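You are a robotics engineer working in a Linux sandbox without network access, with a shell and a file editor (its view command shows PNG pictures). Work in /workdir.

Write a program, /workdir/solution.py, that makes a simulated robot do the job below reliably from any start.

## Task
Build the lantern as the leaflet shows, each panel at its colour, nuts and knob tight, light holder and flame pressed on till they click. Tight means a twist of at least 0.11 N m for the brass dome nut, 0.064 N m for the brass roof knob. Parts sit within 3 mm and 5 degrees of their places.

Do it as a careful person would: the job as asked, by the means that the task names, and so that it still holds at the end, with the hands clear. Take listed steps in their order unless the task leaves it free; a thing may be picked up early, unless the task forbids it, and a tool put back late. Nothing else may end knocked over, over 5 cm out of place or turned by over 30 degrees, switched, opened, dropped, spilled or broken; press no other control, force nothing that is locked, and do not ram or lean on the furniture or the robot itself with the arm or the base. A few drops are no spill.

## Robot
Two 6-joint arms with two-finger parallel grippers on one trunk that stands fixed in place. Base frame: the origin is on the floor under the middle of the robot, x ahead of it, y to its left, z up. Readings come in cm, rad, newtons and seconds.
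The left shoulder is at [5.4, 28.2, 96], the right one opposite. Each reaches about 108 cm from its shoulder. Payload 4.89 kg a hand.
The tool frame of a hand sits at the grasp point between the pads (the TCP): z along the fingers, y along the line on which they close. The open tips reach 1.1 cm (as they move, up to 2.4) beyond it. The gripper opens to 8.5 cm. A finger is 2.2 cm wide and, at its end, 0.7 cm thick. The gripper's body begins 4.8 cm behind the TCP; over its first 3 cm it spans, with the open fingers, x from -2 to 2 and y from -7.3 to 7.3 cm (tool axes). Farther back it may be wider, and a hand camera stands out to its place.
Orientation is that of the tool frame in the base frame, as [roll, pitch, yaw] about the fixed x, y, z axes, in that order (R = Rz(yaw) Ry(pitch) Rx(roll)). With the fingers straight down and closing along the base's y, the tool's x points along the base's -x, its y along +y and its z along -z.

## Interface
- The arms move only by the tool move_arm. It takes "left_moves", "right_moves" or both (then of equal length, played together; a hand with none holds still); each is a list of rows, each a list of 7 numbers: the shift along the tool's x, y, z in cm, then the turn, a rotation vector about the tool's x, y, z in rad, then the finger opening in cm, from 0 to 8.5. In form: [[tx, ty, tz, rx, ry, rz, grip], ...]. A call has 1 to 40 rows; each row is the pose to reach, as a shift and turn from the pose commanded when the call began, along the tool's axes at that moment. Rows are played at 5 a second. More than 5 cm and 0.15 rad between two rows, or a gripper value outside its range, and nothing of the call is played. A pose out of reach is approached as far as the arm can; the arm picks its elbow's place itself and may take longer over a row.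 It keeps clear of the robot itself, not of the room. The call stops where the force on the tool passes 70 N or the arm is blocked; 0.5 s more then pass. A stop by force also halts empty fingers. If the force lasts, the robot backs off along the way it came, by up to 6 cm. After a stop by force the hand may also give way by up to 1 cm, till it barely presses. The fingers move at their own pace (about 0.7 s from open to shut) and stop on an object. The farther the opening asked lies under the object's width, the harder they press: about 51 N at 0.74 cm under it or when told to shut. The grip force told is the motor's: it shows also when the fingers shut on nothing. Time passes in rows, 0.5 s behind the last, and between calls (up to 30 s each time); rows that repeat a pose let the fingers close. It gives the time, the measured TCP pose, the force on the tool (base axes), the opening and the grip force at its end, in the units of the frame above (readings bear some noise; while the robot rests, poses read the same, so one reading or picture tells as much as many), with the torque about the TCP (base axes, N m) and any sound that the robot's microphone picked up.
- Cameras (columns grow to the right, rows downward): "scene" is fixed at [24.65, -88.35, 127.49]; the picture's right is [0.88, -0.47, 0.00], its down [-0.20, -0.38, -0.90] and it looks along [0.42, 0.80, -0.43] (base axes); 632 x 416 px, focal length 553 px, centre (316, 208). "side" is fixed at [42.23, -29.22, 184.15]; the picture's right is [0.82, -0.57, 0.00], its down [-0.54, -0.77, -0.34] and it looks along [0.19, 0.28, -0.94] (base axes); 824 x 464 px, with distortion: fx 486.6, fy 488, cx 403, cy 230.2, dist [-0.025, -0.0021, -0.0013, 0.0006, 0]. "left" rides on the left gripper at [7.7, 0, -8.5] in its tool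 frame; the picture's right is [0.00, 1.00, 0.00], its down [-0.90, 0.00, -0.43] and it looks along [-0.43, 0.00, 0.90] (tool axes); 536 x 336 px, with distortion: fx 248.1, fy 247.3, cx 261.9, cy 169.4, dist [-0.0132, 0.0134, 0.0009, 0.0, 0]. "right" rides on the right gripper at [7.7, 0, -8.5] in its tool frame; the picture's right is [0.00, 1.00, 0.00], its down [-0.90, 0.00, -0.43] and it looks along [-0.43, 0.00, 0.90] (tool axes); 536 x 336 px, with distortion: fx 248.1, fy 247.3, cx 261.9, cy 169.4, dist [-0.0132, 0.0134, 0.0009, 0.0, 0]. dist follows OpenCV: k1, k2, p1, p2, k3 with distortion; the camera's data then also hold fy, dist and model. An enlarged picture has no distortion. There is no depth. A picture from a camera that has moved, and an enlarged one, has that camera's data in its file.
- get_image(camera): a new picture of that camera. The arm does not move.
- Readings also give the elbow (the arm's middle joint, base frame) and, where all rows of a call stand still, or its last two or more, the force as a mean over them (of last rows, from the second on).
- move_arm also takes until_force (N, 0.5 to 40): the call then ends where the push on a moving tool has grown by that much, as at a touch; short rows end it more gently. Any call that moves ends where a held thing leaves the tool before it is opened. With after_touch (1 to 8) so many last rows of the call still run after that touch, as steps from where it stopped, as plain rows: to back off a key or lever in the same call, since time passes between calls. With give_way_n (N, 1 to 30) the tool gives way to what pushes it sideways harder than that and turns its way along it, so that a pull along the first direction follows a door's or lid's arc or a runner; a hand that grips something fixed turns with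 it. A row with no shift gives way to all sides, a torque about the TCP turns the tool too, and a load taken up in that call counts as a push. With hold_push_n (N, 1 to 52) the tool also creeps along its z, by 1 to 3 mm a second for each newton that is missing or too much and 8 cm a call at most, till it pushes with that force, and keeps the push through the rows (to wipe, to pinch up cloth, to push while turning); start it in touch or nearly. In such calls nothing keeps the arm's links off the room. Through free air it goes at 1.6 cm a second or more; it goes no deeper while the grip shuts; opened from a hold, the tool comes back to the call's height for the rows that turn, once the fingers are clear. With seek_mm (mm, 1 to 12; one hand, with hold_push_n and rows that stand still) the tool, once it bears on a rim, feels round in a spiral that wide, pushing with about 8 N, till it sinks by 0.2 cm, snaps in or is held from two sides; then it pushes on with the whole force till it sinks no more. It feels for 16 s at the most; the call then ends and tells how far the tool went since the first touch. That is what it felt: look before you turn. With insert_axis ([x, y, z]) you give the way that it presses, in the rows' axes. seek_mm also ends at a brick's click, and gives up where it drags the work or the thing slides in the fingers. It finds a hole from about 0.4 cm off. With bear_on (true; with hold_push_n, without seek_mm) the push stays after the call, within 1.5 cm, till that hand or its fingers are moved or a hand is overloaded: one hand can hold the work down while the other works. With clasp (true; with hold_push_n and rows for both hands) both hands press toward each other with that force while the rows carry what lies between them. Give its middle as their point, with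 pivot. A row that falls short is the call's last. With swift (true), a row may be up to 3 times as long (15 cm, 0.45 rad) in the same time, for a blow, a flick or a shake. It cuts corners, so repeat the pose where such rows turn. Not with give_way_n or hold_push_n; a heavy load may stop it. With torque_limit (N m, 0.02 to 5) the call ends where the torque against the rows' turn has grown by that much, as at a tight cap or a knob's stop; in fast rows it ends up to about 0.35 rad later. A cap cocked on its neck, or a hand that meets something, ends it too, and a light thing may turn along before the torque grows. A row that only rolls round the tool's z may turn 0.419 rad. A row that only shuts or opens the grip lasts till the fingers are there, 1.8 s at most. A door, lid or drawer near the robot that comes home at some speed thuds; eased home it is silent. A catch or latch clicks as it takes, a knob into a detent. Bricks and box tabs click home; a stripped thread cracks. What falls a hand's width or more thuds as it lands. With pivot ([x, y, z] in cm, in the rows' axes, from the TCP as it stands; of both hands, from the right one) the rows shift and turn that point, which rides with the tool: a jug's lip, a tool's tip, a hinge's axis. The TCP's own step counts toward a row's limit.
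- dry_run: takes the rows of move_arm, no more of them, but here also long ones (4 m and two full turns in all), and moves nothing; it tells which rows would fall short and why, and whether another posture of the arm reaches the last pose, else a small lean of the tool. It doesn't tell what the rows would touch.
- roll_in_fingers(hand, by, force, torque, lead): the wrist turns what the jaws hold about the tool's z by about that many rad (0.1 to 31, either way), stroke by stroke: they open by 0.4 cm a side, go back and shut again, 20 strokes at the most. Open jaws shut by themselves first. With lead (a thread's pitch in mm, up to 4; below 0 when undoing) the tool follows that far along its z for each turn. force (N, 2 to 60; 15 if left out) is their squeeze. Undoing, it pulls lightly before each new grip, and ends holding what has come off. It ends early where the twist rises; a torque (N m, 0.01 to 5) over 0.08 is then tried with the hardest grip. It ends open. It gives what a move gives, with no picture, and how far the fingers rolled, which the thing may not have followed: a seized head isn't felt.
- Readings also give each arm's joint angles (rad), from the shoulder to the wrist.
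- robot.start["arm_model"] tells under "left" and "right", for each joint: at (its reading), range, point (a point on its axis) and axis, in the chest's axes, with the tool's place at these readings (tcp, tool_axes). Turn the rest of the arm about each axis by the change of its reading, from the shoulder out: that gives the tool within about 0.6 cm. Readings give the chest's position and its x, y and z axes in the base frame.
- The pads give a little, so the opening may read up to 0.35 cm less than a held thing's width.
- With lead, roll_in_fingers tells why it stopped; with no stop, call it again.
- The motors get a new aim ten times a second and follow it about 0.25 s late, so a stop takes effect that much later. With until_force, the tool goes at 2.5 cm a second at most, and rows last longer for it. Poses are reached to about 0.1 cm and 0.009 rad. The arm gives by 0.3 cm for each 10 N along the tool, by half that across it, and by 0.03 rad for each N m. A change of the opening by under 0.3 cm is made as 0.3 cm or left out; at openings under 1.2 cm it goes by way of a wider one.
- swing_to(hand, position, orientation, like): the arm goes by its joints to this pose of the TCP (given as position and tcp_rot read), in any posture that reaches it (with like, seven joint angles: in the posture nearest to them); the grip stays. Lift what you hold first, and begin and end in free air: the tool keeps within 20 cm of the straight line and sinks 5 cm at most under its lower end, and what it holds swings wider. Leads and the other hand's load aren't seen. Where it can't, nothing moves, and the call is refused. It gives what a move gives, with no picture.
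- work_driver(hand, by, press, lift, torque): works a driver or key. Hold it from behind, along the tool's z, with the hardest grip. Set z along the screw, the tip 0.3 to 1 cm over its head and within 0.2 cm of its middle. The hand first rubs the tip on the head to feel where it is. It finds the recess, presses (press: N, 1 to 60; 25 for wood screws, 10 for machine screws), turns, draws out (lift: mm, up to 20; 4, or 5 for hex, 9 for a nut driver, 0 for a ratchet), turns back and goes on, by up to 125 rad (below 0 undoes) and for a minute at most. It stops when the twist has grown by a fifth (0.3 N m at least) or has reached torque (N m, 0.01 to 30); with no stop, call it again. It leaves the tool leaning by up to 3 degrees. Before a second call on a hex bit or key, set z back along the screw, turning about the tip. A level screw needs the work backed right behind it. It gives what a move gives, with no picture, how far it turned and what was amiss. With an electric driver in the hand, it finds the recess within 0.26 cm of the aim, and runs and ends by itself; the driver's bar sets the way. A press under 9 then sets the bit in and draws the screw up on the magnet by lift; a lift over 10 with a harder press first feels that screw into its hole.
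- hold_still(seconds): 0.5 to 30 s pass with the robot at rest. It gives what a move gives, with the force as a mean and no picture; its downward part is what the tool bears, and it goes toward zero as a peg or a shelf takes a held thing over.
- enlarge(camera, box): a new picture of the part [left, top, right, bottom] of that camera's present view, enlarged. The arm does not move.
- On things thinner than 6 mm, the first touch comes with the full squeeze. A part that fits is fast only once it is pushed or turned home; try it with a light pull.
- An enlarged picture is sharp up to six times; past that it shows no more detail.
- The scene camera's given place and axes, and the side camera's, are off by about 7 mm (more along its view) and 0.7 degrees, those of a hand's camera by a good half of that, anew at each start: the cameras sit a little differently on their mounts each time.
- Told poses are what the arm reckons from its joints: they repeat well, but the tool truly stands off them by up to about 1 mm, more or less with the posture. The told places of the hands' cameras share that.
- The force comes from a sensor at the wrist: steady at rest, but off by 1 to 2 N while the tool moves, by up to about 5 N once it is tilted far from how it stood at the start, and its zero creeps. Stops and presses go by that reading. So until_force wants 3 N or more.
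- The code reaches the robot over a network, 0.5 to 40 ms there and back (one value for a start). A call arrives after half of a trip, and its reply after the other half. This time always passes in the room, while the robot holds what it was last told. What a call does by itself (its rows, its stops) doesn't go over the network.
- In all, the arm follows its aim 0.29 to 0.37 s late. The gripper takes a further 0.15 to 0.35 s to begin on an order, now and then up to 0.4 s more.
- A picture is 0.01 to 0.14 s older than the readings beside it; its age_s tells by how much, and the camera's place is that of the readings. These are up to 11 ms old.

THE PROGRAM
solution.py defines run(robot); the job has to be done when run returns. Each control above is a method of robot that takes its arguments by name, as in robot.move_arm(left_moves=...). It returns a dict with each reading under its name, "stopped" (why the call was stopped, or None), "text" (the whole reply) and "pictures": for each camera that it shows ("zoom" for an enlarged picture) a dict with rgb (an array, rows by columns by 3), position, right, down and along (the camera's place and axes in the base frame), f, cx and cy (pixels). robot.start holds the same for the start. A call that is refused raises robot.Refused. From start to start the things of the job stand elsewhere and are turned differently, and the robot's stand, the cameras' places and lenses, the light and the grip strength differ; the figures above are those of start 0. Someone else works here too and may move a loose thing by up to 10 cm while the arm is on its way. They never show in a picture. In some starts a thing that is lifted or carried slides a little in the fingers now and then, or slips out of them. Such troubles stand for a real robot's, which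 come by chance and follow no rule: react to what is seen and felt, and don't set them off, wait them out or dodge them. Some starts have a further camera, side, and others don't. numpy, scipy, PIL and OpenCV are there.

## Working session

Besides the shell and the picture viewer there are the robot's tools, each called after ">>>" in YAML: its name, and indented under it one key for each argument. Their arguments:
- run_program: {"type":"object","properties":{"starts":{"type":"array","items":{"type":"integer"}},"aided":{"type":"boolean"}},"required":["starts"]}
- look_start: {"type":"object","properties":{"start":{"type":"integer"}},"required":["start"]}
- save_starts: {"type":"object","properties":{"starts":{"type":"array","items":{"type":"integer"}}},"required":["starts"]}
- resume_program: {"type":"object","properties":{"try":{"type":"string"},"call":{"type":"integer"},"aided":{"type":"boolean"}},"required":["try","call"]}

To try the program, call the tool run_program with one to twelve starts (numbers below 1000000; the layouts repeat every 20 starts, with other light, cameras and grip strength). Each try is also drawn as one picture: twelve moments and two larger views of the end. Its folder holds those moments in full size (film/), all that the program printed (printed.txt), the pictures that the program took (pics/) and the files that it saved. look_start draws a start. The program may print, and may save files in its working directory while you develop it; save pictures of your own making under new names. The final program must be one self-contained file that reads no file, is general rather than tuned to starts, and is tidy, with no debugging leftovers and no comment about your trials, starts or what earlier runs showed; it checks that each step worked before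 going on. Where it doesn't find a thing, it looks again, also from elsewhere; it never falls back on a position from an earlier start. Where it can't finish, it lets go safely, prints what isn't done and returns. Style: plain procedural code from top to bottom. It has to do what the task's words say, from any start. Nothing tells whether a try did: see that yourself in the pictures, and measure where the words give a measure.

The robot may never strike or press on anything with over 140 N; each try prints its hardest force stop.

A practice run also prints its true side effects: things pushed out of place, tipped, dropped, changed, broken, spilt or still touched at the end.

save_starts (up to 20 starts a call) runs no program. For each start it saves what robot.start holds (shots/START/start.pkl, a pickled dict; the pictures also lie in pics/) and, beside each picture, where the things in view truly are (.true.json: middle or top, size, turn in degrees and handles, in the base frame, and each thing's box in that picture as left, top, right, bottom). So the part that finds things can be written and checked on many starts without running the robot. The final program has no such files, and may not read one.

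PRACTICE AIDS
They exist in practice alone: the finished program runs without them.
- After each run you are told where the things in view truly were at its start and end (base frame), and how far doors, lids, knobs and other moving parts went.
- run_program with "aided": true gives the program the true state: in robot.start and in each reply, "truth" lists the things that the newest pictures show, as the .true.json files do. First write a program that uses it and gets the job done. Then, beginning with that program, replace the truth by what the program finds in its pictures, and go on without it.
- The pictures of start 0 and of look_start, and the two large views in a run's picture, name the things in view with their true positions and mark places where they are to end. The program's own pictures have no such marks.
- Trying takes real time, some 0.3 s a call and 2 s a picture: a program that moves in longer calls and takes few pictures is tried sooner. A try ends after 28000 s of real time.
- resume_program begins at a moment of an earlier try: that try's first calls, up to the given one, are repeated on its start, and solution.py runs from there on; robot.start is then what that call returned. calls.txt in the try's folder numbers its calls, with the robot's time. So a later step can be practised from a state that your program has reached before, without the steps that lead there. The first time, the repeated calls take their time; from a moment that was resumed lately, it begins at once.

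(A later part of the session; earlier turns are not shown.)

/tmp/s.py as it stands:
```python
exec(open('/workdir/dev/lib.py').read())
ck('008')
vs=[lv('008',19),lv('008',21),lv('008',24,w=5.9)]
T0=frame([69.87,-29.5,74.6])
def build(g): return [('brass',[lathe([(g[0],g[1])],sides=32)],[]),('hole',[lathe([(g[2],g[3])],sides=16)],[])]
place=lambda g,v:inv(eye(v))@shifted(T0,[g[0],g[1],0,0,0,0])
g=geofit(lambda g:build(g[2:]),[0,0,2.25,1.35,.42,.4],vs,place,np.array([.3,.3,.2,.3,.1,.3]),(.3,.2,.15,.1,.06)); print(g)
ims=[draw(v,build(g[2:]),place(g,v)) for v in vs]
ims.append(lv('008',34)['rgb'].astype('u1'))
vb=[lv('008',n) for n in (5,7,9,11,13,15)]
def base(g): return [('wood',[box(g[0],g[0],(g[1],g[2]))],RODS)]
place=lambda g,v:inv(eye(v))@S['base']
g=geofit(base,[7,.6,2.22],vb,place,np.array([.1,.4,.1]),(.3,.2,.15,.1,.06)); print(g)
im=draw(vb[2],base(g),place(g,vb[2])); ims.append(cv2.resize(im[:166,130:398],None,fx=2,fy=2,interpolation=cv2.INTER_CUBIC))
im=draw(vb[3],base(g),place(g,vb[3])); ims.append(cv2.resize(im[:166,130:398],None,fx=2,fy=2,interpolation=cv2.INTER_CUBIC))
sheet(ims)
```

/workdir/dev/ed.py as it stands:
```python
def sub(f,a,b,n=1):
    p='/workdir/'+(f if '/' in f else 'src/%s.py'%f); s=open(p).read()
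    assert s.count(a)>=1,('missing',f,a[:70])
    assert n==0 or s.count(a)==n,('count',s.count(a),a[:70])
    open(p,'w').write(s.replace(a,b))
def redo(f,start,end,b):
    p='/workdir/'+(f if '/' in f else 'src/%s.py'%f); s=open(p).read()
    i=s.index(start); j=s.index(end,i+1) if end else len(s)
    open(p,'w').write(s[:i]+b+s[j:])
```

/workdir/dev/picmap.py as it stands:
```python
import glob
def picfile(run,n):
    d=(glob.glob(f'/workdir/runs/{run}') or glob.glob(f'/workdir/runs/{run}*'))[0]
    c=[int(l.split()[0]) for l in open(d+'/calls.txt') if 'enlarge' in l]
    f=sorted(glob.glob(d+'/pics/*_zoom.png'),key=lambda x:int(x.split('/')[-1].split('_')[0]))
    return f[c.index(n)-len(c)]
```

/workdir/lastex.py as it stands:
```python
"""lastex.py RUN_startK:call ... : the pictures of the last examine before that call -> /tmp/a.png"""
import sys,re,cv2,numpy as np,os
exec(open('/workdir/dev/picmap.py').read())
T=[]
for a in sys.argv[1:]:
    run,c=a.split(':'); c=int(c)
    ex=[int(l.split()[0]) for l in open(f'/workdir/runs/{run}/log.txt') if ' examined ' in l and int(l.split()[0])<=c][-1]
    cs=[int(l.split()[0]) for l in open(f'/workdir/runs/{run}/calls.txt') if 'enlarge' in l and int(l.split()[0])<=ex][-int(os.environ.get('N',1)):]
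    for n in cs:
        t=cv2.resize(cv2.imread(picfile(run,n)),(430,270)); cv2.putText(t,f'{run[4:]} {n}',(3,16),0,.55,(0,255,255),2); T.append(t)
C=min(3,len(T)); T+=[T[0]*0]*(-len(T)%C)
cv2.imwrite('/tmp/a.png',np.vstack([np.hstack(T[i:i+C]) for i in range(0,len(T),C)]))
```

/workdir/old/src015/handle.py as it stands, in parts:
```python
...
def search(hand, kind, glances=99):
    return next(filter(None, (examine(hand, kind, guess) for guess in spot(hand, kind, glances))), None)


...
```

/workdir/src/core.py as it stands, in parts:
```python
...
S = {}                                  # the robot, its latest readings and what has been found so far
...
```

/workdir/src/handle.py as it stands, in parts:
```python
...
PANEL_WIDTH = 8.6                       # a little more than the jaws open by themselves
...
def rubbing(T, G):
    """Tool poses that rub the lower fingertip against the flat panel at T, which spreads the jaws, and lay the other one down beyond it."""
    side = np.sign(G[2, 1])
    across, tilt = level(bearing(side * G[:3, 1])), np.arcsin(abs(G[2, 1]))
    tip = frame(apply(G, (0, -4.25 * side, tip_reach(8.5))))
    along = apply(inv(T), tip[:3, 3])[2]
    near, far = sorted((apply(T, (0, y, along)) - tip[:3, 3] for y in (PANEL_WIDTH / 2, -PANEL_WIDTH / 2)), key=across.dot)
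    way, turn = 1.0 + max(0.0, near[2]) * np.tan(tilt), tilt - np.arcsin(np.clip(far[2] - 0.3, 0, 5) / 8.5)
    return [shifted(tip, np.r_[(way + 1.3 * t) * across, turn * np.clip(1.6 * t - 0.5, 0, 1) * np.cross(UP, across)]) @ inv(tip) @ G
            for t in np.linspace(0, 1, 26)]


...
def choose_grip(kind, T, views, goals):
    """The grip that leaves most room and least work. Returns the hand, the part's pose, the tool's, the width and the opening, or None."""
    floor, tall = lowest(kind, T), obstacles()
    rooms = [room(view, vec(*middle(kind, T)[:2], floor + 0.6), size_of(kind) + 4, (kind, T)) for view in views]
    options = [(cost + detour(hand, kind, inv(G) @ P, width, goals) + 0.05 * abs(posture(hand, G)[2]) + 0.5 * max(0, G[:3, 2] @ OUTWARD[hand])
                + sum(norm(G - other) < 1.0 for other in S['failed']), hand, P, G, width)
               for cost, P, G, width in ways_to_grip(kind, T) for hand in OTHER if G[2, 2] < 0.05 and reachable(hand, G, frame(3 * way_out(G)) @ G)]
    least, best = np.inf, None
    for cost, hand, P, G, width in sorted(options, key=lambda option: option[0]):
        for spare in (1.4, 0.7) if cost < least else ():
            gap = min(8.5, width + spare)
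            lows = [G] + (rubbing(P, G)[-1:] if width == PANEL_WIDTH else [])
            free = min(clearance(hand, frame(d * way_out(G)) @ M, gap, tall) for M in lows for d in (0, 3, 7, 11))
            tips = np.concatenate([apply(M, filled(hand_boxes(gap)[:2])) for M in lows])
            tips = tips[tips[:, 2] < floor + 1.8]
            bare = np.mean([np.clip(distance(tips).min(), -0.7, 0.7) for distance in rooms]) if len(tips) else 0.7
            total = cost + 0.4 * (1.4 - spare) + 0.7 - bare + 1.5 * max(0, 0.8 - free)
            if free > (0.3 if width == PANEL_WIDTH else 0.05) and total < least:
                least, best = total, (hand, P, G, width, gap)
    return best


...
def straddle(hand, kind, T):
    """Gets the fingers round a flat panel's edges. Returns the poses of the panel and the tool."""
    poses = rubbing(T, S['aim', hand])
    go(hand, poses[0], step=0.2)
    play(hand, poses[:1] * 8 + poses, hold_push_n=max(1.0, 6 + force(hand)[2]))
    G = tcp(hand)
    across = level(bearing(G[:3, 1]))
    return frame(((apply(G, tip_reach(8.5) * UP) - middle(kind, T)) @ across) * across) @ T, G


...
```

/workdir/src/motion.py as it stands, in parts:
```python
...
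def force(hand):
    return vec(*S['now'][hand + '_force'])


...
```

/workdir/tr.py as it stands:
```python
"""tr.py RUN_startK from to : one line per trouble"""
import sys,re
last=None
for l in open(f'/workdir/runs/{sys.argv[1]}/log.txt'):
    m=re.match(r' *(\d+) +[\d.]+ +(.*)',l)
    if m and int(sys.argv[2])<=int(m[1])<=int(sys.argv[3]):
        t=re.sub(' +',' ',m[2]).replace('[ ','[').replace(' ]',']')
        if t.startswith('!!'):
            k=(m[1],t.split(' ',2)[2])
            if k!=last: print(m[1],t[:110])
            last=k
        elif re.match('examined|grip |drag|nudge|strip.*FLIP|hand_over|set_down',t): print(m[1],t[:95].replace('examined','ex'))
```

```bash
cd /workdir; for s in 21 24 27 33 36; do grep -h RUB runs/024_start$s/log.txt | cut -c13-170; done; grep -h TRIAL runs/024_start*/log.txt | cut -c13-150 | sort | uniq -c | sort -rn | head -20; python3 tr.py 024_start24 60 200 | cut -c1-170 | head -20
```

```text
RUB 5 8.57 F[-0.9  4.9] z75.53 | 8.53 F[-2.9  4.1] z75.55 | 8.53 F[-3.2  5.1] z75.54 | 8.53 F[-2.7  4. ] z75.56
RUB 10 8.61 F[-3.3 10.3] z75.42 | 8.57 F[-3.  10.9] z75.49 | 8.57 F[-5.4  9. ] z75.52 | 8.57 F[-6.3 10. ] z75.50
RUB 15 8.61 F[-5.1 14.1] z75.35 | 8.57 F[-5.4 15.2] z75.44 | 8.57 F[-8.  13.6] z75.45 | 8.57 F[-8.8 14.3] z75.46
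RUB 22 8.67 F[-7.4 20.2] z75.22 | 8.63 F[-10.2  22.1] z75.24 | 8.57 F[-8.3 22.4] z75.35 | 8.57 F[-12.7  20.2] z75.40
RUB 5 8.51 F[-1.2  6.1] z75.55 | 8.51 F[-3.2  5.4] z75.54 | 8.51 F[-2.7  3.7] z75.56 | 8.51 F[-3.3  4.9] z75.54
RUB 10 8.61 F[-2.6  9.9] z75.42 | 8.57 F[-4.1  9.8] z75.50 | 8.57 F[-5.2  8.9] z75.49 | 8.57 F[-5.6  8.8] z75.51
RUB 15 8.61 F[-5.1 13.4] z75.35 | 8.57 F[-5.  15.2] z75.43 | 8.57 F[-8.6 14.3] z75.44 | 8.57 F[-8.9 13.8] z75.44
RUB 22 8.68 F[-7.8 19.9] z75.20 | 8.61 F[-8.8 22.1] z75.31 | 8.57 F[-9.8 21.4] z75.37 | 8.57 F[-12.3  18.5] z75.39
RUB 5 8.56 F[-0.3  4.6] z75.55 | 8.53 F[-2.4  3.9] z75.58 | 8.53 F[-2.2  5.4] z75.55 | 8.53 F[-2.5  3.8] z75.56
RUB 10 8.56 F[-3.   9.6] z75.46 | 8.56 F[-4.1 10.9] z75.52 | 8.56 F[-5.5  9.6] z75.51 | 8.56 F[-7.1 10.1] z75.48
RUB 15 8.64 F[-5.6 14.3] z75.33 | 8.61 F[-5.9 14.9] z75.40 | 8.56 F[-8.6 13.7] z75.46 | 8.56 F[-9.1 14.2] z75.47
RUB 22 8.67 F[-7.3 19.8] z75.21 | 8.64 F[-9.  21.6] z75.25 | 8.56 F[-8.9 22.5] z75.36 | 8.56 F[-13.3  20.9] z75.40
RUB 5 8.53 F[-0.8  4.7] z75.49 | 8.53 F[-2.9  4.6] z75.50 | 8.53 F[-3.2  4.8] z75.50 | 8.53 F[-2.4  3.5] z75.52
RUB 10 8.60 F[-3.1  9.8] z75.38 | 8.56 F[-4.8  8.6] z75.46 | 8.56 F[-5.9 10.6] z75.46 | 8.56 F[-5.7  9.1] z75.46
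RUB 15 8.60 F[-5.4 13.8] z75.32 | 8.56 F[-5.2 15.8] z75.41 | 8.56 F[-8.8 14.5] z75.42 | 8.56 F[-9.2 14.6] z75.39
RUB 22 8.68 F[-9.2 21.6] z75.16 | 8.60 F[-8.8 22.3] z75.27 | 8.56 F[-12.   20.4] z75.36 | 8.56 F[-12.   20.1] z75.34
RUB 5 8.55 F[-0.6  4.9] z75.51 | 8.52 F[-2.1  3.7] z75.51 | 8.52 F[-2.7  5.5] z75.50 | 8.52 F[-2.  4.] z75.50
RUB 10 8.55 F[-3.1  9.6] z75.43 | 8.55 F[-3.6  9.4] z75.48 | 8.55 F[-5.2  8.5] z75.47 | 8.55 F[-4.6  9. ] z75.48
RUB 15 8.64 F[-5.1 13.9] z75.28 | 8.55 F[-4.3 15.1] z75.40 | 8.55 F[-8.  14.1] z75.39 | 8.55 F[-8.4 14.3] z75.40
RUB 22 8.67 F[-7.3 20. ] z75.15 | 8.64 F[-9. 22.] z75.21 | 8.55 F[-7.7 22.2] z75.36 | 8.55 F[-12.2  20.1] z75.34
      4 TRIAL trouble the blue lies where no hand can take it
      1 TRIAL push 6 along 3 run 1.3 over 0.02 l w 8.55 tips 74.31 74.27 F [-3.8 -2.1  7.6] FAIL
      1 TRIAL push 6 along 0 run 1.3 over 0.02 l w 8.64 tips 74.23 74.11 F [2.3 0.6 6.3] OK w 8.64
      1 TRIAL push 6 along 0 run 1.3 over 0.00 l w 8.64 tips 74.01 74.11 F [-4.5 -1.1  6.6] OK w 8.64
      1 TRIAL push 6 along 0 run 1.3 over 0.00 l w 8.56 tips 74.04 74.14 F [-0.5  2.4  6.9] FAIL
      1 TRIAL push 6 along 0 run 0.8 over 0.00 l w 8.63 tips 74.02 74.10 F [-1.5 -0.7  5. ] OK w 8.63
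      1 TRIAL push 22 along 3 run 0.8 over 0.02 l w 8.64 tips 74.03 74.09 F [-6.2 -4.5 20.5] OK w 8.64
      1 TRIAL push 16 along 3 run 0.8 over 0.02 l w 8.67 tips 74.04 74.06 F [-5.8 -1.3 16.5] OK w 8.67
      1 TRIAL push 16 along 3 run 0.8 over 0.02 l w 8.64 tips 74.04 74.04 F [-3.3 -1.9 15.2] OK w 8.64
      1 TRIAL push 11 along 0 run 1.3 over 0.00 l w 8.64 tips 73.98 74.08 F [-3.7 -3.   9.9] OK w 8.64
79 ex blue q 1.31 [80.34 24.15 74.63] yaw -178.4 tilt 0.0
79 grip left [80.22 28.2 81.3] z [0.02 -0.87 -0.5] x [-0.01 0.5 -0.87] w 0.3 1.7
100 ex blue q 1.79 [59.56 -20.22 74.44] yaw -40.7 tilt 91.5
100 grip left [56.25 -15.22 75.54] z [0.1 0.05 -0.99] x [-0.45 0.89 0.] w 8.6 8.5
125 strip identify FLIPPED up 0.03
125 ex blue q 0.00 [53.8 -8.79 74.47] yaw -40.7 tilt 88.5
141 ex blue q 0.73 [107.8 32.53 75.28] yaw 176.2 tilt 49.6
146 ex blue q 0.75 [70.3 33.47 74.67] yaw 174.2 tilt 41.2
150 ex blue q 0.77 [68.53 34.34 74.71] yaw 174.4 tilt 41.4
156 ex blue q 0.74 [97.22 23. 74.79] yaw 174.5 tilt 42.5
162 strip identify FLIPPED up -0.00
162 ex blue q 0.00 [65.1 -10.3 74.45] yaw 0.0 tilt 90.0
167 strip identify FLIPPED up -0.00
167 ex blue q 0.00 [66.3 20.9 74.45] yaw 0.0 tilt 90.0
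172 ex blue q 0.00 [68.25 -15.44 75.95] yaw 96.0 tilt 55.6
176 strip identify FLIPPED up -0.00
176 ex blue q 0.00 [72.45 -9.54 80.78] yaw 96.0 tilt 90.0
184 ex blue q 0.77 [76.09 33.58 74.63] yaw 173.9 tilt 42.6
190 ex blue q 0.00 [66.31 3.82 78.6] yaw 90.0 tilt 90.0
197 ex blue q 0.75 [111.39 31.62 74.94] yaw 179.2 tilt 47.7
```

```bash
cd /workdir && cat > /tmp/e4.py <<'EOF'
exec(open('/workdir/dev/ed.py').read())
sub('handle',"way, turn = 1.0 + max(0.0, near[2]) * np.tan(tilt), tilt - np.arcsin(np.clip(far[2] - 0.3, 0, 5) / 8.5)","way, turn = 0.7 + max(0.0, near[2]) * np.tan(tilt), 0.02 + tilt - np.arcsin(np.clip(far[2] - 0.3, 0, 5) / 8.5)")
sub('handle',"(way + 1.3 * t) * across","(way + 0.8 * t) * across")
sub('handle',"hold_push_n=max(1.0, 6 + force(hand)[2]))","hold_push_n=16 + force(hand)[2])")
sub('handle','"""Tool poses that rub the lower fingertip against the flat panel at T, which spreads the jaws, and lay the other one down beyond it."""','"""Tool poses that rub the lower fingertip along the top against the flat panel at T, and lay the other one down beyond it."""')
sub('handle','"""Gets the fingers round a flat panel\'s edges. Returns the poses of the panel and the tool."""','"""Gets the fingers round a flat panel\'s edges; pressing on the top spreads them. Returns the poses of the panel and the tool."""')
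sub('handle',"            if free > (0.3 if width == PANEL_WIDTH else 0.05) and total < least:","            if total < least and (free > 0.3 and bare > -0.25 * len(S['failed']) if width == PANEL_WIDTH else free > 0.05):")
EOF
python3 /tmp/e4.py; python3 tr.py 023_start54 480 760 | cut -c1-150 | head -24; echo; python3 tr.py 023_start56 1150 1800 | grep -v "q 0\.[0-6]" | cut -c1-150 | head -60
```

```text
497 strip identify FLIPPED up -0.01
497 ex pink q 1.27 [77.5 28.83 78.22] yaw 172.9 tilt 90.6
497 grip left [76.84 23.83 82.54] z [0.01 0.01 -1.] x [-0.12 -0.99 -0.01] w 0.3 1.7
504 hand_over left True
525 !! INJECTED drop of pink at [76.7 -9.27 97.38]
525 !! hover the pink slipped out of the fingers
560 ex pink q 1.77 [61.68 15.09 74.66] yaw -11.0 tilt 83.6
560 grip left [62.92 12.39 75.4] z [-0.08 -0.02 -1.] x [-0.27 0.96 -0.] w 8.6 8.5
569 !! take something is in the way of the fingers at the pink
605 strip identify FLIPPED up -0.11
605 ex pink q 0.00 [64.83 2.76 76.09] yaw -11.0 tilt 96.4
649 strip identify FLIPPED up -0.11
649 ex pink q 0.00 [64.83 2.76 76.09] yaw -11.0 tilt 96.4
690 !! locate the pink is not to be found
724 strip identify FLIPPED up -0.11
724 ex pink q 0.00 [64.83 2.76 76.09] yaw -11.0 tilt 96.4

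1190 ex nut q 1.32 [77.68 -27.27 75.67] yaw -147.8 tilt 102.4
1190 grip right [78.4 -26.47 77.07] z [0. 0. -1.] x [-0.67 -0.75 0.] w 1.75 3.15
1197 set_down right
1199 !! set_down the nut slipped out of the fingers
1220 ex nut q 1.14 [75.4 -33.69 74.4] yaw -1.4 tilt 0.0
1220 grip right [75.4 -33.69 77.09] z [0. 0. -1.] x [-0.52 -0.85 0.] w 1.75 3.15
1238 !! screw_on the nut does not go tight
1271 ex nut q 0.96 [81.78 -0.81 74.12] yaw 90.4 tilt 81.4
1289 ex nut q 0.84 [81.61 6.82 75.61] yaw 95.4 tilt 90.0
1294 ex nut q 0.77 [71.5 6.45 75.02] yaw 93.3 tilt 93.0
1382 ex nut q 0.82 [80.72 7.57 75.53] yaw 125.2 tilt 90.7
1390 grip right [81.54 1.08 75.99] z [0.04 -0.34 -0.94] x [-0.12 0.93 -0.34] w 1.75 3.15
1395 !! take the nut is no longer where it was seen
1436 ex nut q 0.87 [78.35 -10.14 78.25] yaw 16.5 tilt 88.1
1440 ex nut q 0.82 [81.55 6.8 75.69] yaw 152.7 tilt 88.5
1536 ex nut q 0.75 [80.89 5.89 75.38] yaw 108.3 tilt 86.3
1551 ex roof q 1.62 [86.53 -45.66 74.65] yaw 2.4 tilt 0.0
1551 grip right [86.53 -45.66 79.9] z [0. 0. -1.] x [-1. -0.04 0.] w 2.36 3.76
1563 !! INJECTED drop of roof at [75.51 -27.54 94.2]
1563 !! hover the roof slipped out of the fingers
1583 ex roof q 1.64 [74.83 -26.44 74.61] yaw 4.5 tilt 0.0
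1583 grip right [74.83 -26.44 79.85] z [0. 0. -1.] x [-1. -0.08 0.] w 2.36 3.76
1626 ex knob q 1.63 [79.12 -42.54 75.29] yaw 153.0 tilt 76.2
1626 grip right [77.14 -41.63 77.22] z [0.21 -0.09 -0.97] x [-0.89 0.41 -0.23] w 2.2 3.6
1636 set_down right
1652 ex knob q 1.66 [77.95 -42.99 74.63] yaw -2.4 tilt 0.0
1652 grip right [77.95 -42.99 77.59] z [0. 0. -1.] x [-0.95 0.3 0.] w 2.2 3.6
1665 !! INJECTED drop of knob at [76.9 -20.52 98.85]
1665 !! hover the knob slipped out of the fingers
```

```bash
cd /workdir && python3 lg.py 023_start54 560 604 | grep -v "meas #.*sh 0\.[0-4]" | cut -c1-200 | head -20;  grep -E "^ *(56[6-9]|57[0-5]) " runs/023_start54/res.txt | cut -c1-160; echo; python3 lg.py 023_start56 1220 1240 | cut -c1-260 | grep -v "meas.*sh 0\.[0-2]"; python3 lg.py 023_start56 1665 1800 | grep -E "detect|TRUE|!!" | cut -c1-170 | head -14; N=2 python3 lastex.py 023_start54:560 023_start56:1220 023_start56:1271
```

```text
 560 1033.2 meas #195 pink n2 sh 1.00 [64.84 2.76 76.07] yaw -11.0 tilt 96.4 TRUE [63.1, 9.3] z73.5 y-164.0 t84 ag 0.77
 560 1033.2 meas #197 pink n2 sh 1.00 [61.68 15.09 74.66] yaw -11.0 tilt 83.6 TRUE [63.1, 9.3] z73.5 y-164.0 t84 ag 0.77
 560 1033.2 strip identify kept up 0.11
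 560 1033.2 examined pink q 1.77 [61.68 15.09 74.66] yaw -11.0 tilt 83.6
 560 1033.2 take pink
 560 1033.2 grip left [62.92 12.39 75.4] z [-0.08 -0.02 -1.] x [-0.27 0.96 -0.] w 8.6 8.5
 566 1046.7 meas #198 pink n1 sh 0.99 [61.67 15.06 74.9] yaw -9.7 tilt 83.9 TRUE [63.1, 9.3] z73.5 y-164.0 t84
 566 1046.7 meas #199 pink n4 sh 0.82 [61.66 15.07 74.93] yaw -8.7 tilt 84.1 TRUE [63.1, 9.3] z73.5 y-164.0 t84
 569 1051.7 move l {u3.0} [62.99 12.45 75.99] F [0.3 0.9 0.5] w 8.51 | s11 TOUCH
 569 1051.7 !! take something is in the way of the fingers at the pink
 569 1051.7 !! put_panel something is in the way of the fingers at the pink
 569 1051.7 back_off
 570 1052.9 move r {} [50. -48.98 107.97] F [0.4 0.8 -0.1] w 8.49 | heard: thud
 581 1071.0 meas #200 base n2 sh 0.90 [81.01 -21.69 74.] yaw -6.2 tilt 0.0 TRUE [81.0, -21.7] z74.0 y-96.0 t0
 581 1071.0 -> find_lantern 0.02
 581 1071.0 put_panel pink
 588 1078.4 meas #201 post n2 sh 0.68 [76.63 -16.25 75.76] yaw -2.5 tilt 0.1 TRUE [76.6, -16.2] z75.8 y-93.0 t0
 588 1078.4 meas #202 post n2 sh 0.71 [86.51 -17.31 75.76] yaw -96.8 tilt 0.1 TRUE [86.5, -17.3] z75.8 y174.0 t0
 598 1094.4 meas #203 post n2 sh 0.63 [76.49 -16.19 75.76] yaw -2.2 tilt 0.1 TRUE [76.6, -16.2] z75.8 y-93.0 t0
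 598 1094.4 meas #204 post n2 sh 0.75 [86.52 -17.26 75.79] yaw -96.6 tilt 0.1 TRUE [86.5, -17.3] z75.8 y174.0 t0
 567 l n2  move [-0.14  0.04  0.  ] err mm [ 0.37 -0.84  0.  ] rot mrad [ -1. -13. -11.] F [ 0.   0.6 -0.2] w 8.51 0N 
 568 l n2  move [-0.04  0.08  0.  ] err mm [ 0.64 -0.38  0.2 ] rot mrad [ -1. -13. -11.] F [ 0.3  0.3 -0.2] w 8.51 0N 
 569 l n11 move [-0.28 -0.08 -3.64] err mm [ 0.75 -0.18  3.8 ] rot mrad [ -1. -14. -11.] F [0.3 0.9 0.5] w 8.51 0N {'until_force': 3.0}
 570 r n3  move [0. 0. 0.] err mm [ 0.   0.2 -0.3] rot mrad [5. 2. 6.] F [ 0.4  0.8 -0.1] w 8.49 0N 
 571 r n2  move [0. 0. 0.] err mm [ 0.   0.2 -0.3] rot mrad [5. 2. 6.] F [0.3 0.9 0.1] w 8.49 0N 
 572 l n3  move [0. 0. 0.] err mm [ 0.55 -0.16 -0.03] rot mrad [ -2. -12. -11.] F [0.1 0.5 0.3] w 8.51 0N 
 573 l n6  move [ 0.    0.   17.43] err mm [-1.35  0.34  0.06] rot mrad [ -2. -12. -11.] F [ 0.   0.7 -0.8] w 8.51 0N 
 574 l n12 move [-12.94  36.52  14.58] err mm [-0.3  1.4 -2.9] rot mrad [ -4. -10.  -7.] F [ 0.3  0.3 -0.4] w 8.51 0N 
 575 l n2  move [ 0.03 -0.14  0.29] err mm [0.4 0.7 0.2] rot mrad [-4. -9. -9.] F [ 0.6  1.  -0.5] w 8.51 0N 

1220 2664.2 meas #390 nut n2 sh 0.33 [75.4 -33.69 74.4] yaw -1.4 tilt 0.1 TRUE [75.4, -33.8] z74.3 y-25.0 t90 ag 0.76
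1220 2664.2 meas #391 nut n2 sh 0.31 [76.18 -33.91 74.79] yaw 125.4 tilt 87.1 TRUE [75.4, -33.8] z74.3 y-25.0 t90 ag 0.74
1220 2664.2 examined nut q 1.14 [75.4 -33.69 74.4] yaw -1.4 tilt 0.0
1220 2664.2 take nut
1220 2664.2 grip right [75.4 -33.69 77.09] z [0. 0. -1.] x [-0.52 -0.85 0.] w 1.75 3.15
1223 2668.9 meas #395 nut n1 sh 0.38 [75.44 -33.62 74.41] yaw -1.5 tilt 0.0 TRUE [75.4, -33.8] z74.3 y-25.0 t90
1223 2668.9 meas #396 nut n4 sh 0.33 [75.41 -33.69 74.51] yaw -1.5 tilt 0.0 TRUE [75.4, -33.8] z74.3 y-25.0 t90
1224 2671.1 move r {u3.0} [75.4 -33.66 77.18] F [0.4 -0.4 1.3] w 3.12 | 
1226 2675.1 move r {u4.0} [75.38 -33.67 80.16] F [0.4 -1. 0.4] w 1.8 | 
1227 2675.1 hold #400 r nut fits 4 sh 0.37 d [0. 0. 0.01] rot [0. 0. -0.]
1230 2683.0 seems_unmoved right
1231 2683.0 meas #401 top n1 sh 0.44 [78.55 -11.06 87.8] yaw -2.5 tilt 0.0 TRUE [78.6, -11.1] z87.8 y-3.0 t0
1231 2683.0 -> seems_unmoved 1.0
1231 2683.0 bring right
1232 2683.0 hold #405 r nut fits 4 sh 0.41 d [0. 0. 0.] rot [0. 0. -0.]
1234 2684.2 hold #415 r nut fits 10 sh 0.32 d [0. 0. 0.01] rot [0. 0. 0.]
1235 2685.5 -> bring [73.95 -5.74 92.8] yaw -150.0 tilt 180.0
1236 2688.0 move r {u4.0} [73.98 -5.75 92.8] F [-0.1 -1.2 0.8] w 1.8 | 
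1236 2688.0 -> hover [73.95 -5.74 92.8] yaw -150.0 tilt 180.0
1237 2690.2 move r {u3.0} [73.98 -5.74 92.29] F [0.1 -0.7 1.9] w 1.8 | s8 TOUCH
1238 2711.6 roll r {'hand': 'right', 'by': 13, 'force': 15, 'torque': 0.16, 'lead': 0.8} [74.05 -5.66 92.11] F [0.4 -0.5 1.2] w 0.0 | heard: thud fingers rolled: 2.793 strokes: 2 stopped: the grip shut on nothing
1238 2711.6 !! screw_on the nut does not go tight
1238 2711.6 !! put_nut the nut does not go tight
1238 2711.6 back_off
1665 3447.9 !! INJECTED drop of knob at [76.9 -20.52 98.85]
1665 3447.9 !! hover the knob slipped out of the fingers
1665 3447.9 !! screw_on the knob slipped out of the fingers
1665 3447.9 !! put_knob the knob slipped out of the fingers
1675 3464.0 meas #593 top n2 sh 0.85 [78.63 -11.08 87.77] yaw -2.6 tilt 0.1 TRUE [78.6, -11.1] z87.8 y-3.0 t0
1680 3471.5 meas #594 roof n2 sh 0.86 [78.63 -11.04 88.11] yaw -2.6 tilt 0.3 TRUE [78.6, -11.1] z88.1 y-93.0 t0
1682 3474.7 detect knob z74.3 0.78(92,-12) 0.71(76,-17)t79 0.70(76,-11)t79 0.43(72,-0)t79 0.29(72,-11)t79
1682 3474.7 detect knob z75.8 0.79(76,-12) 0.73(76,-17)t79 0.69(91,-13) 0.59(72,1)t79 0.27(72,-11)t79
1682 3474.7 detect knob z78.2 0.87(90,-13) 0.84(75,-13) 0.74(76,-18)t79 0.62(72,1) 0.61(72,-0)t79
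1682 3474.7 detect knob z88.8 0.68(71,-7)t79 0.61(74,-19)t180 0.48(73,-16)t180 0.41(90,-22)t79 0.39(83,-17)t180
1697 3500.6 detect knob z74.3 0.80(69,-8) 0.79(86,-9) 0.61(76,-17)t79
1697 3500.6 detect knob z75.8 0.81(85,-10) 0.80(70,-9) 0.63(76,-17)t79 0.49(75,-16)t79 0.48(69,-8)t79
1697 3500.6 detect knob z78.2 0.87(70,-10) 0.85(85,-11) 0.69(76,-18)t79 0.39(75,-17)t79
1697 3500.6 detect knob z88.8 0.50(77,-21) 0.37(83,-16)t180 0.30(74,-16)t180
```

View /tmp/a.png

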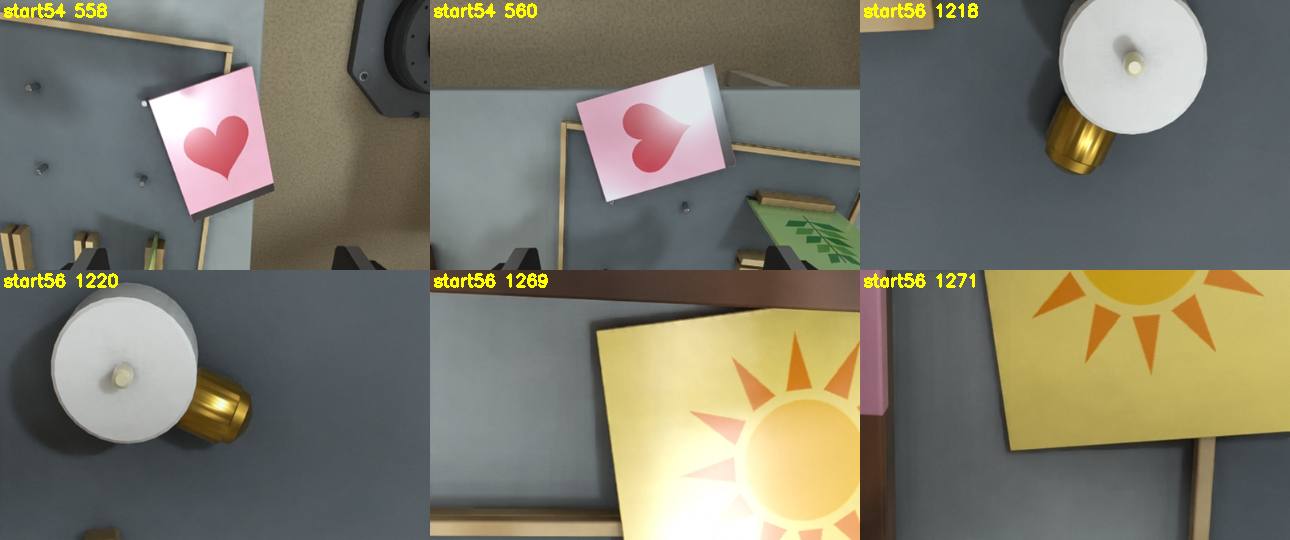

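```bash
cd /workdir && python3 - <<'EOF'
import re,glob,collections,numpy as np
D=collections.defaultdict(list)
for f in glob.glob('runs/0[12][139]_start*/log.txt'):
    if not re.search('/(019|021|023)_',f): continue
    for l in open(f):
        m=re.search(r'hold #\d+ (\w) (\w+) fits \d+ sh (\S+)',l)
        if m: D[m[2]].append((float(m[3]),f[5:16]+':'+l.split()[0]))
for k,v in D.items():
    s=np.array([a for a,_ in v]); print(k,len(s),np.percentile(s,[0,2,5,10,25,50]).round(2),[b for a,b in sorted(v)[:7]] if k in('nut','knob','flame') else '')
EOF
for a in "51 150 260" "52 500 800" "48 1050 1290" "59 1150 1468"; do set -- $a; echo == $1; python3 tr.py 023_start$1 $2 $3 | grep -E "!!" | cut -c1-130; done
```

```text
holder 103 [0.22 0.29 0.34 0.39 0.48 0.6 ] 
post 622 [0.06 0.21 0.26 0.34 0.45 0.59] 
frame 85 [0.35 0.43 0.43 0.49 0.57 0.65] 
nut 357 [0.25 0.31 0.34 0.4  0.51 0.62] ['019_start25:794', '023_start59:1163', '019_start26:1613', '023_start51:921', '023_start59:1052', '023_start59:1168', '023_start51:923']
roof 63 [0.15 0.23 0.33 0.37 0.56 0.69] 
knob 120 [0.15 0.18 0.23 0.28 0.42 0.68] ['023_start51:1061', '023_start51:1101', '023_start51:1099', '023_start59:1551', '023_start51:1120', '023_start51:1127', '023_start51:1125']
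light 63 [0.39 0.45 0.48 0.54 0.65 0.76] 
flame 160 [0.05 0.13 0.25 0.31 0.43 0.56] ['019_start27:182', '021_start47:295', '021_start47:293', '019_start20:168', '019_start26:197', '021_start38:462', '021_start47:287']
== 51
208 !! hover the post slipped out of the fingers
238 !! hover the post slipped out of the fingers
== 52
574 !! seat the pink does not go down to its place
750 !! enter the pink does not go in
== 48
1101 !! take the nut is no longer where it was seen
1170 !! take the nut slipped out of the fingers
1198 !! hover the nut slipped out of the fingers
1224 !! take the nut slipped out of the fingers
== 59
1207 !! take something is in the way of the fingers at the nut
1230 !! take something is in the way of the fingers at the nut
1253 !! take something is in the way of the fingers at the nut
1276 !! take the nut lies where no hand can take it
```

```bash
cd /workdir && python3 lg.py 023_start52 535 575 | grep -v "meas #.*sh 0\.[0-3]" | cut -c1-170 | head -40; echo; python3 lg.py 023_start52 640 690 | grep -v "meas #.*sh 0\.[0-3]" | cut -c1-170 | head -36
```

```text
 543 1013.7 meas #227 pink n2 sh 0.82 [69.38 1.83 87.85] yaw 31.5 tilt 50.0 TRUE [72.9, -2.6] z85.4 y-67.0 t129
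 543 1013.7 meas #228 pink n2 sh 0.78 [69.31 2.07 87.36] yaw 32.1 tilt 50.4 TRUE [72.9, -2.6] z85.4 y-67.0 t129
 543 1013.7 meas #229 pink n2 sh 0.58 [69.52 1.58 86.73] yaw 32.1 tilt 50.4 TRUE [72.9, -2.6] z85.4 y-67.0 t129
 543 1013.7 meas #230 pink n2 sh 0.53 [69.55 1.56 86.07] yaw 32.7 tilt 51.2 TRUE [72.9, -2.6] z85.4 y-67.0 t129
 543 1013.7 strip hand_over kept up 0.64
 545 1019.3 move r {u4.0} [74.29 -4.64 94.05] F [1.1 1.5 1.4] w 2.43 | 
 554 1036.0 seems_unmoved right
 555 1036.0 meas #231 base n1 sh 0.79 [76.69 -16.31 74.08] yaw -4.5 tilt 0.0 TRUE [76.7, -16.4] z74.0 y-94.0 t0
 555 1036.0 -> seems_unmoved 1.0
 555 1036.0 bring right
 557 1038.1 -> bring [77.55 -11.41 98.45] yaw -4.6 tilt 163.2
 558 1040.5 move r {u4.0} [77.49 -11.39 98.39] F [0.2 0.3 0.8] w 0.27 | 
 558 1040.5 -> hover [77.55 -11.41 98.45] yaw -4.6 tilt 163.2
 565 1049.8 move r {u3.0} [77.5 -11.44 97.21] F [-0.6 0.1 0.7] w 0.27 | 
 566 1051.2 move r {u8.0} [77.52 -11.46 96.63] F [0.5 0.5 0.7] w 0.27 | s4 TOUCH
 568 1053.6 move r {u5.0} [77.5 -11.43 96.64] F [0.3 -0.8 0.6] w 0.27 | s4 TOUCH
 570 1056.0 move r {u5.0} [77.52 -11.42 96.66] F [-0.6 0.3 1.] w 0.27 | s4 TOUCH
 572 1058.4 move r {u5.0} [77.54 -11.43 96.62] F [0.2 -0.1 1.3] w 0.27 | s5 TOUCH
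 574 1060.9 move r {u5.0} [77.5 -11.4 96.63] F [0.2 0.3 1.8] w 0.27 | s5 TOUCH
 574 1060.9 !! seat the pink does not go down to its place
 574 1060.9 !! put_panel the pink does not go down to its place
 574 1060.9 back_off

 641 1180.4 move l {u3.0} [77.28 -11.27 100.54] F [-1.1 -0.9 0.6] w 0.27 | s7 TOUCH
 647 1187.8 move l {u3.0} [77.41 -11.3 100.56] F [-0.7 -0.2 0.9] w 0.27 | s7 TOUCH
 649 1191.2 move l {u3.0} [77.4 -11.15 100.57] F [-1.1 -0.2 0.6] w 0.27 | s7 TOUCH
 655 1198.5 move l {u3.0} [77.3 -11.3 100.55] F [-0.5 -0.3 0.8] w 0.27 | s7 TOUCH
 662 1206.8 move l {u3.0} [77.48 -11.27 100.57] F [-0.9 -0.4 1.1] w 0.27 | s7 TOUCH
 669 1215.3 move l {u3.0} [77.21 -11.21 100.53] F [-1.4 0. 1.2] w 0.27 | s7 TOUCH
 671 1218.4 move l {u3.0} [77.41 -11.34 100.56] F [-0.6 -0.4 1.2] w 0.27 | s6 TOUCH
 675 1223.9 move l {u3.0} [77.4 -11.15 100.54] F [-1.6 0.1 1.7] w 0.27 | s7 TOUCH
 679 1229.3 move l {u3.0} [77.19 -11.27 100.52] F [-1.7 -0.1 1.3] w 0.27 | s7 TOUCH
 686 1237.6 move l {u3.0} [77.54 -11.2 100.58] F [-1.1 0.2 1.] w 0.27 | s7 TOUCH
 690 1243.1 move l {u3.0} [77.23 -11.14 100.54] F [-0.9 0.2 0.9] w 0.27 | s7 TOUCH
```

```bash
cd /workdir && python3 tr.py 023_start48 1060 1260 | cut -c1-140; python3 tr.py 023_start59 1168 1330 | cut -c1-140;  N=1 python3 lastex.py 023_start48:1100 023_start48:1165 023_start48:1220 023_start59:1205 023_start59:1250 023_start59:1300
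```

```text
1098 ex nut q 1.30 [67.64 -18.72 74.69] yaw -1.1 tilt 0.0
1098 grip right [67.64 -18.72 77.38] z [0. 0. -1.] x [-0.02 -1. 0.] w 1.75 2.45
1101 !! take the nut is no longer where it was seen
1119 ex nut q 0.00 [67.64 -18.72 74.69] yaw -1.1 tilt 0.0
1125 ex nut q 1.44 [70.69 -25.07 74.66] yaw -0.7 tilt 0.0
1125 grip right [70.69 -25.07 77.34] z [0. 0. -1.] x [-0.97 -0.25 0.] w 1.75 3.15
1164 ex nut q 1.27 [68.31 -37.82 74.67] yaw 1.4 tilt 0.0
1164 grip right [68.31 -37.82 77.35] z [0. 0. -1.] x [-0.97 0.23 0.] w 1.75 3.15
1170 !! take the nut slipped out of the fingers
1190 ex nut q 1.39 [68.32 -36.55 74.7] yaw -0.9 tilt 0.0
1190 grip right [68.32 -36.55 77.39] z [0. 0. -1.] x [-1. 0.02 0.] w 1.75 3.15
1198 !! hover the nut slipped out of the fingers
1218 ex nut q 1.29 [70.89 -27.66 74.71] yaw -0.0 tilt 0.0
1218 grip right [70.89 -27.66 77.4] z [0. 0. -1.] x [-1. 0. 0.] w 1.75 3.15
1224 !! take the nut slipped out of the fingers
1242 ex nut q 1.19 [70.88 -27.67 74.81] yaw 0.6 tilt 0.0
1248 ex nut q 1.31 [70.89 -27.66 74.66] yaw 0.8 tilt 0.0
1248 grip right [70.89 -27.66 77.35] z [0. 0. -1.] x [-0.72 0.7 0.] w 1.75 3.15
1198 ex nut q 0.00 [85.86 -50.68 75.38] yaw 146.7 tilt 77.2
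1202 ex nut q 1.27 [68.11 -24.64 74.07] yaw -1.3 tilt 0.0
1202 grip right [68.11 -24.64 76.76] z [0. 0. -1.] x [-0.24 0.97 0.] w 1.75 3.15
1207 !! take something is in the way of the fingers at the nut
1225 ex nut q 1.25 [68.13 -24.62 74.05] yaw -0.2 tilt 0.0
1225 grip right [68.13 -24.62 76.74] z [0. 0. -1.] x [0.26 -0.97 0.] w 1.75 3.15
1230 !! take something is in the way of the fingers at the nut
1248 ex nut q 1.28 [68.12 -24.64 74.04] yaw -0.5 tilt 0.0
1248 grip right [68.12 -24.64 76.72] z [0. 0. -1.] x [-1. 0.01 0.] w 1.75 3.15
1253 !! take something is in the way of the fingers at the nut
1271 ex nut q 1.30 [68.11 -24.64 74.01] yaw 0.4 tilt 0.0
1271 grip right [68.11 -24.64 76.7] z [0. 0. -1.] x [-0.7 -0.71 0.] w 1.75 3.15
1271 nudge nut
1276 !! take the nut lies where no hand can take it
1294 ex nut q 1.27 [70.45 -24.53 74.07] yaw 1.7 tilt 0.0
1300 ex nut q 1.29 [70.46 -24.53 74.05] yaw 0.4 tilt 0.0
1304 ex nut q 1.27 [70.43 -24.56 74.2] yaw 1.6 tilt 0.0
1308 ex nut q 0.00 [80.42 -12.83 78.92] yaw 153.7 tilt 46.8
1314 ex nut q 0.00 [77.02 -10.46 79.09] yaw 180.0 tilt 90.0
1320 ex nut q 0.00 [74.12 -14.96 79.09] yaw -90.0 tilt 90.0
1326 ex nut q 0.00 [86.61 -50.93 75.49] yaw 159.9 tilt 83.2
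1330 ex nut q 0.00 [76.22 -8.79 79.09] yaw 150.0 tilt 90.0
```

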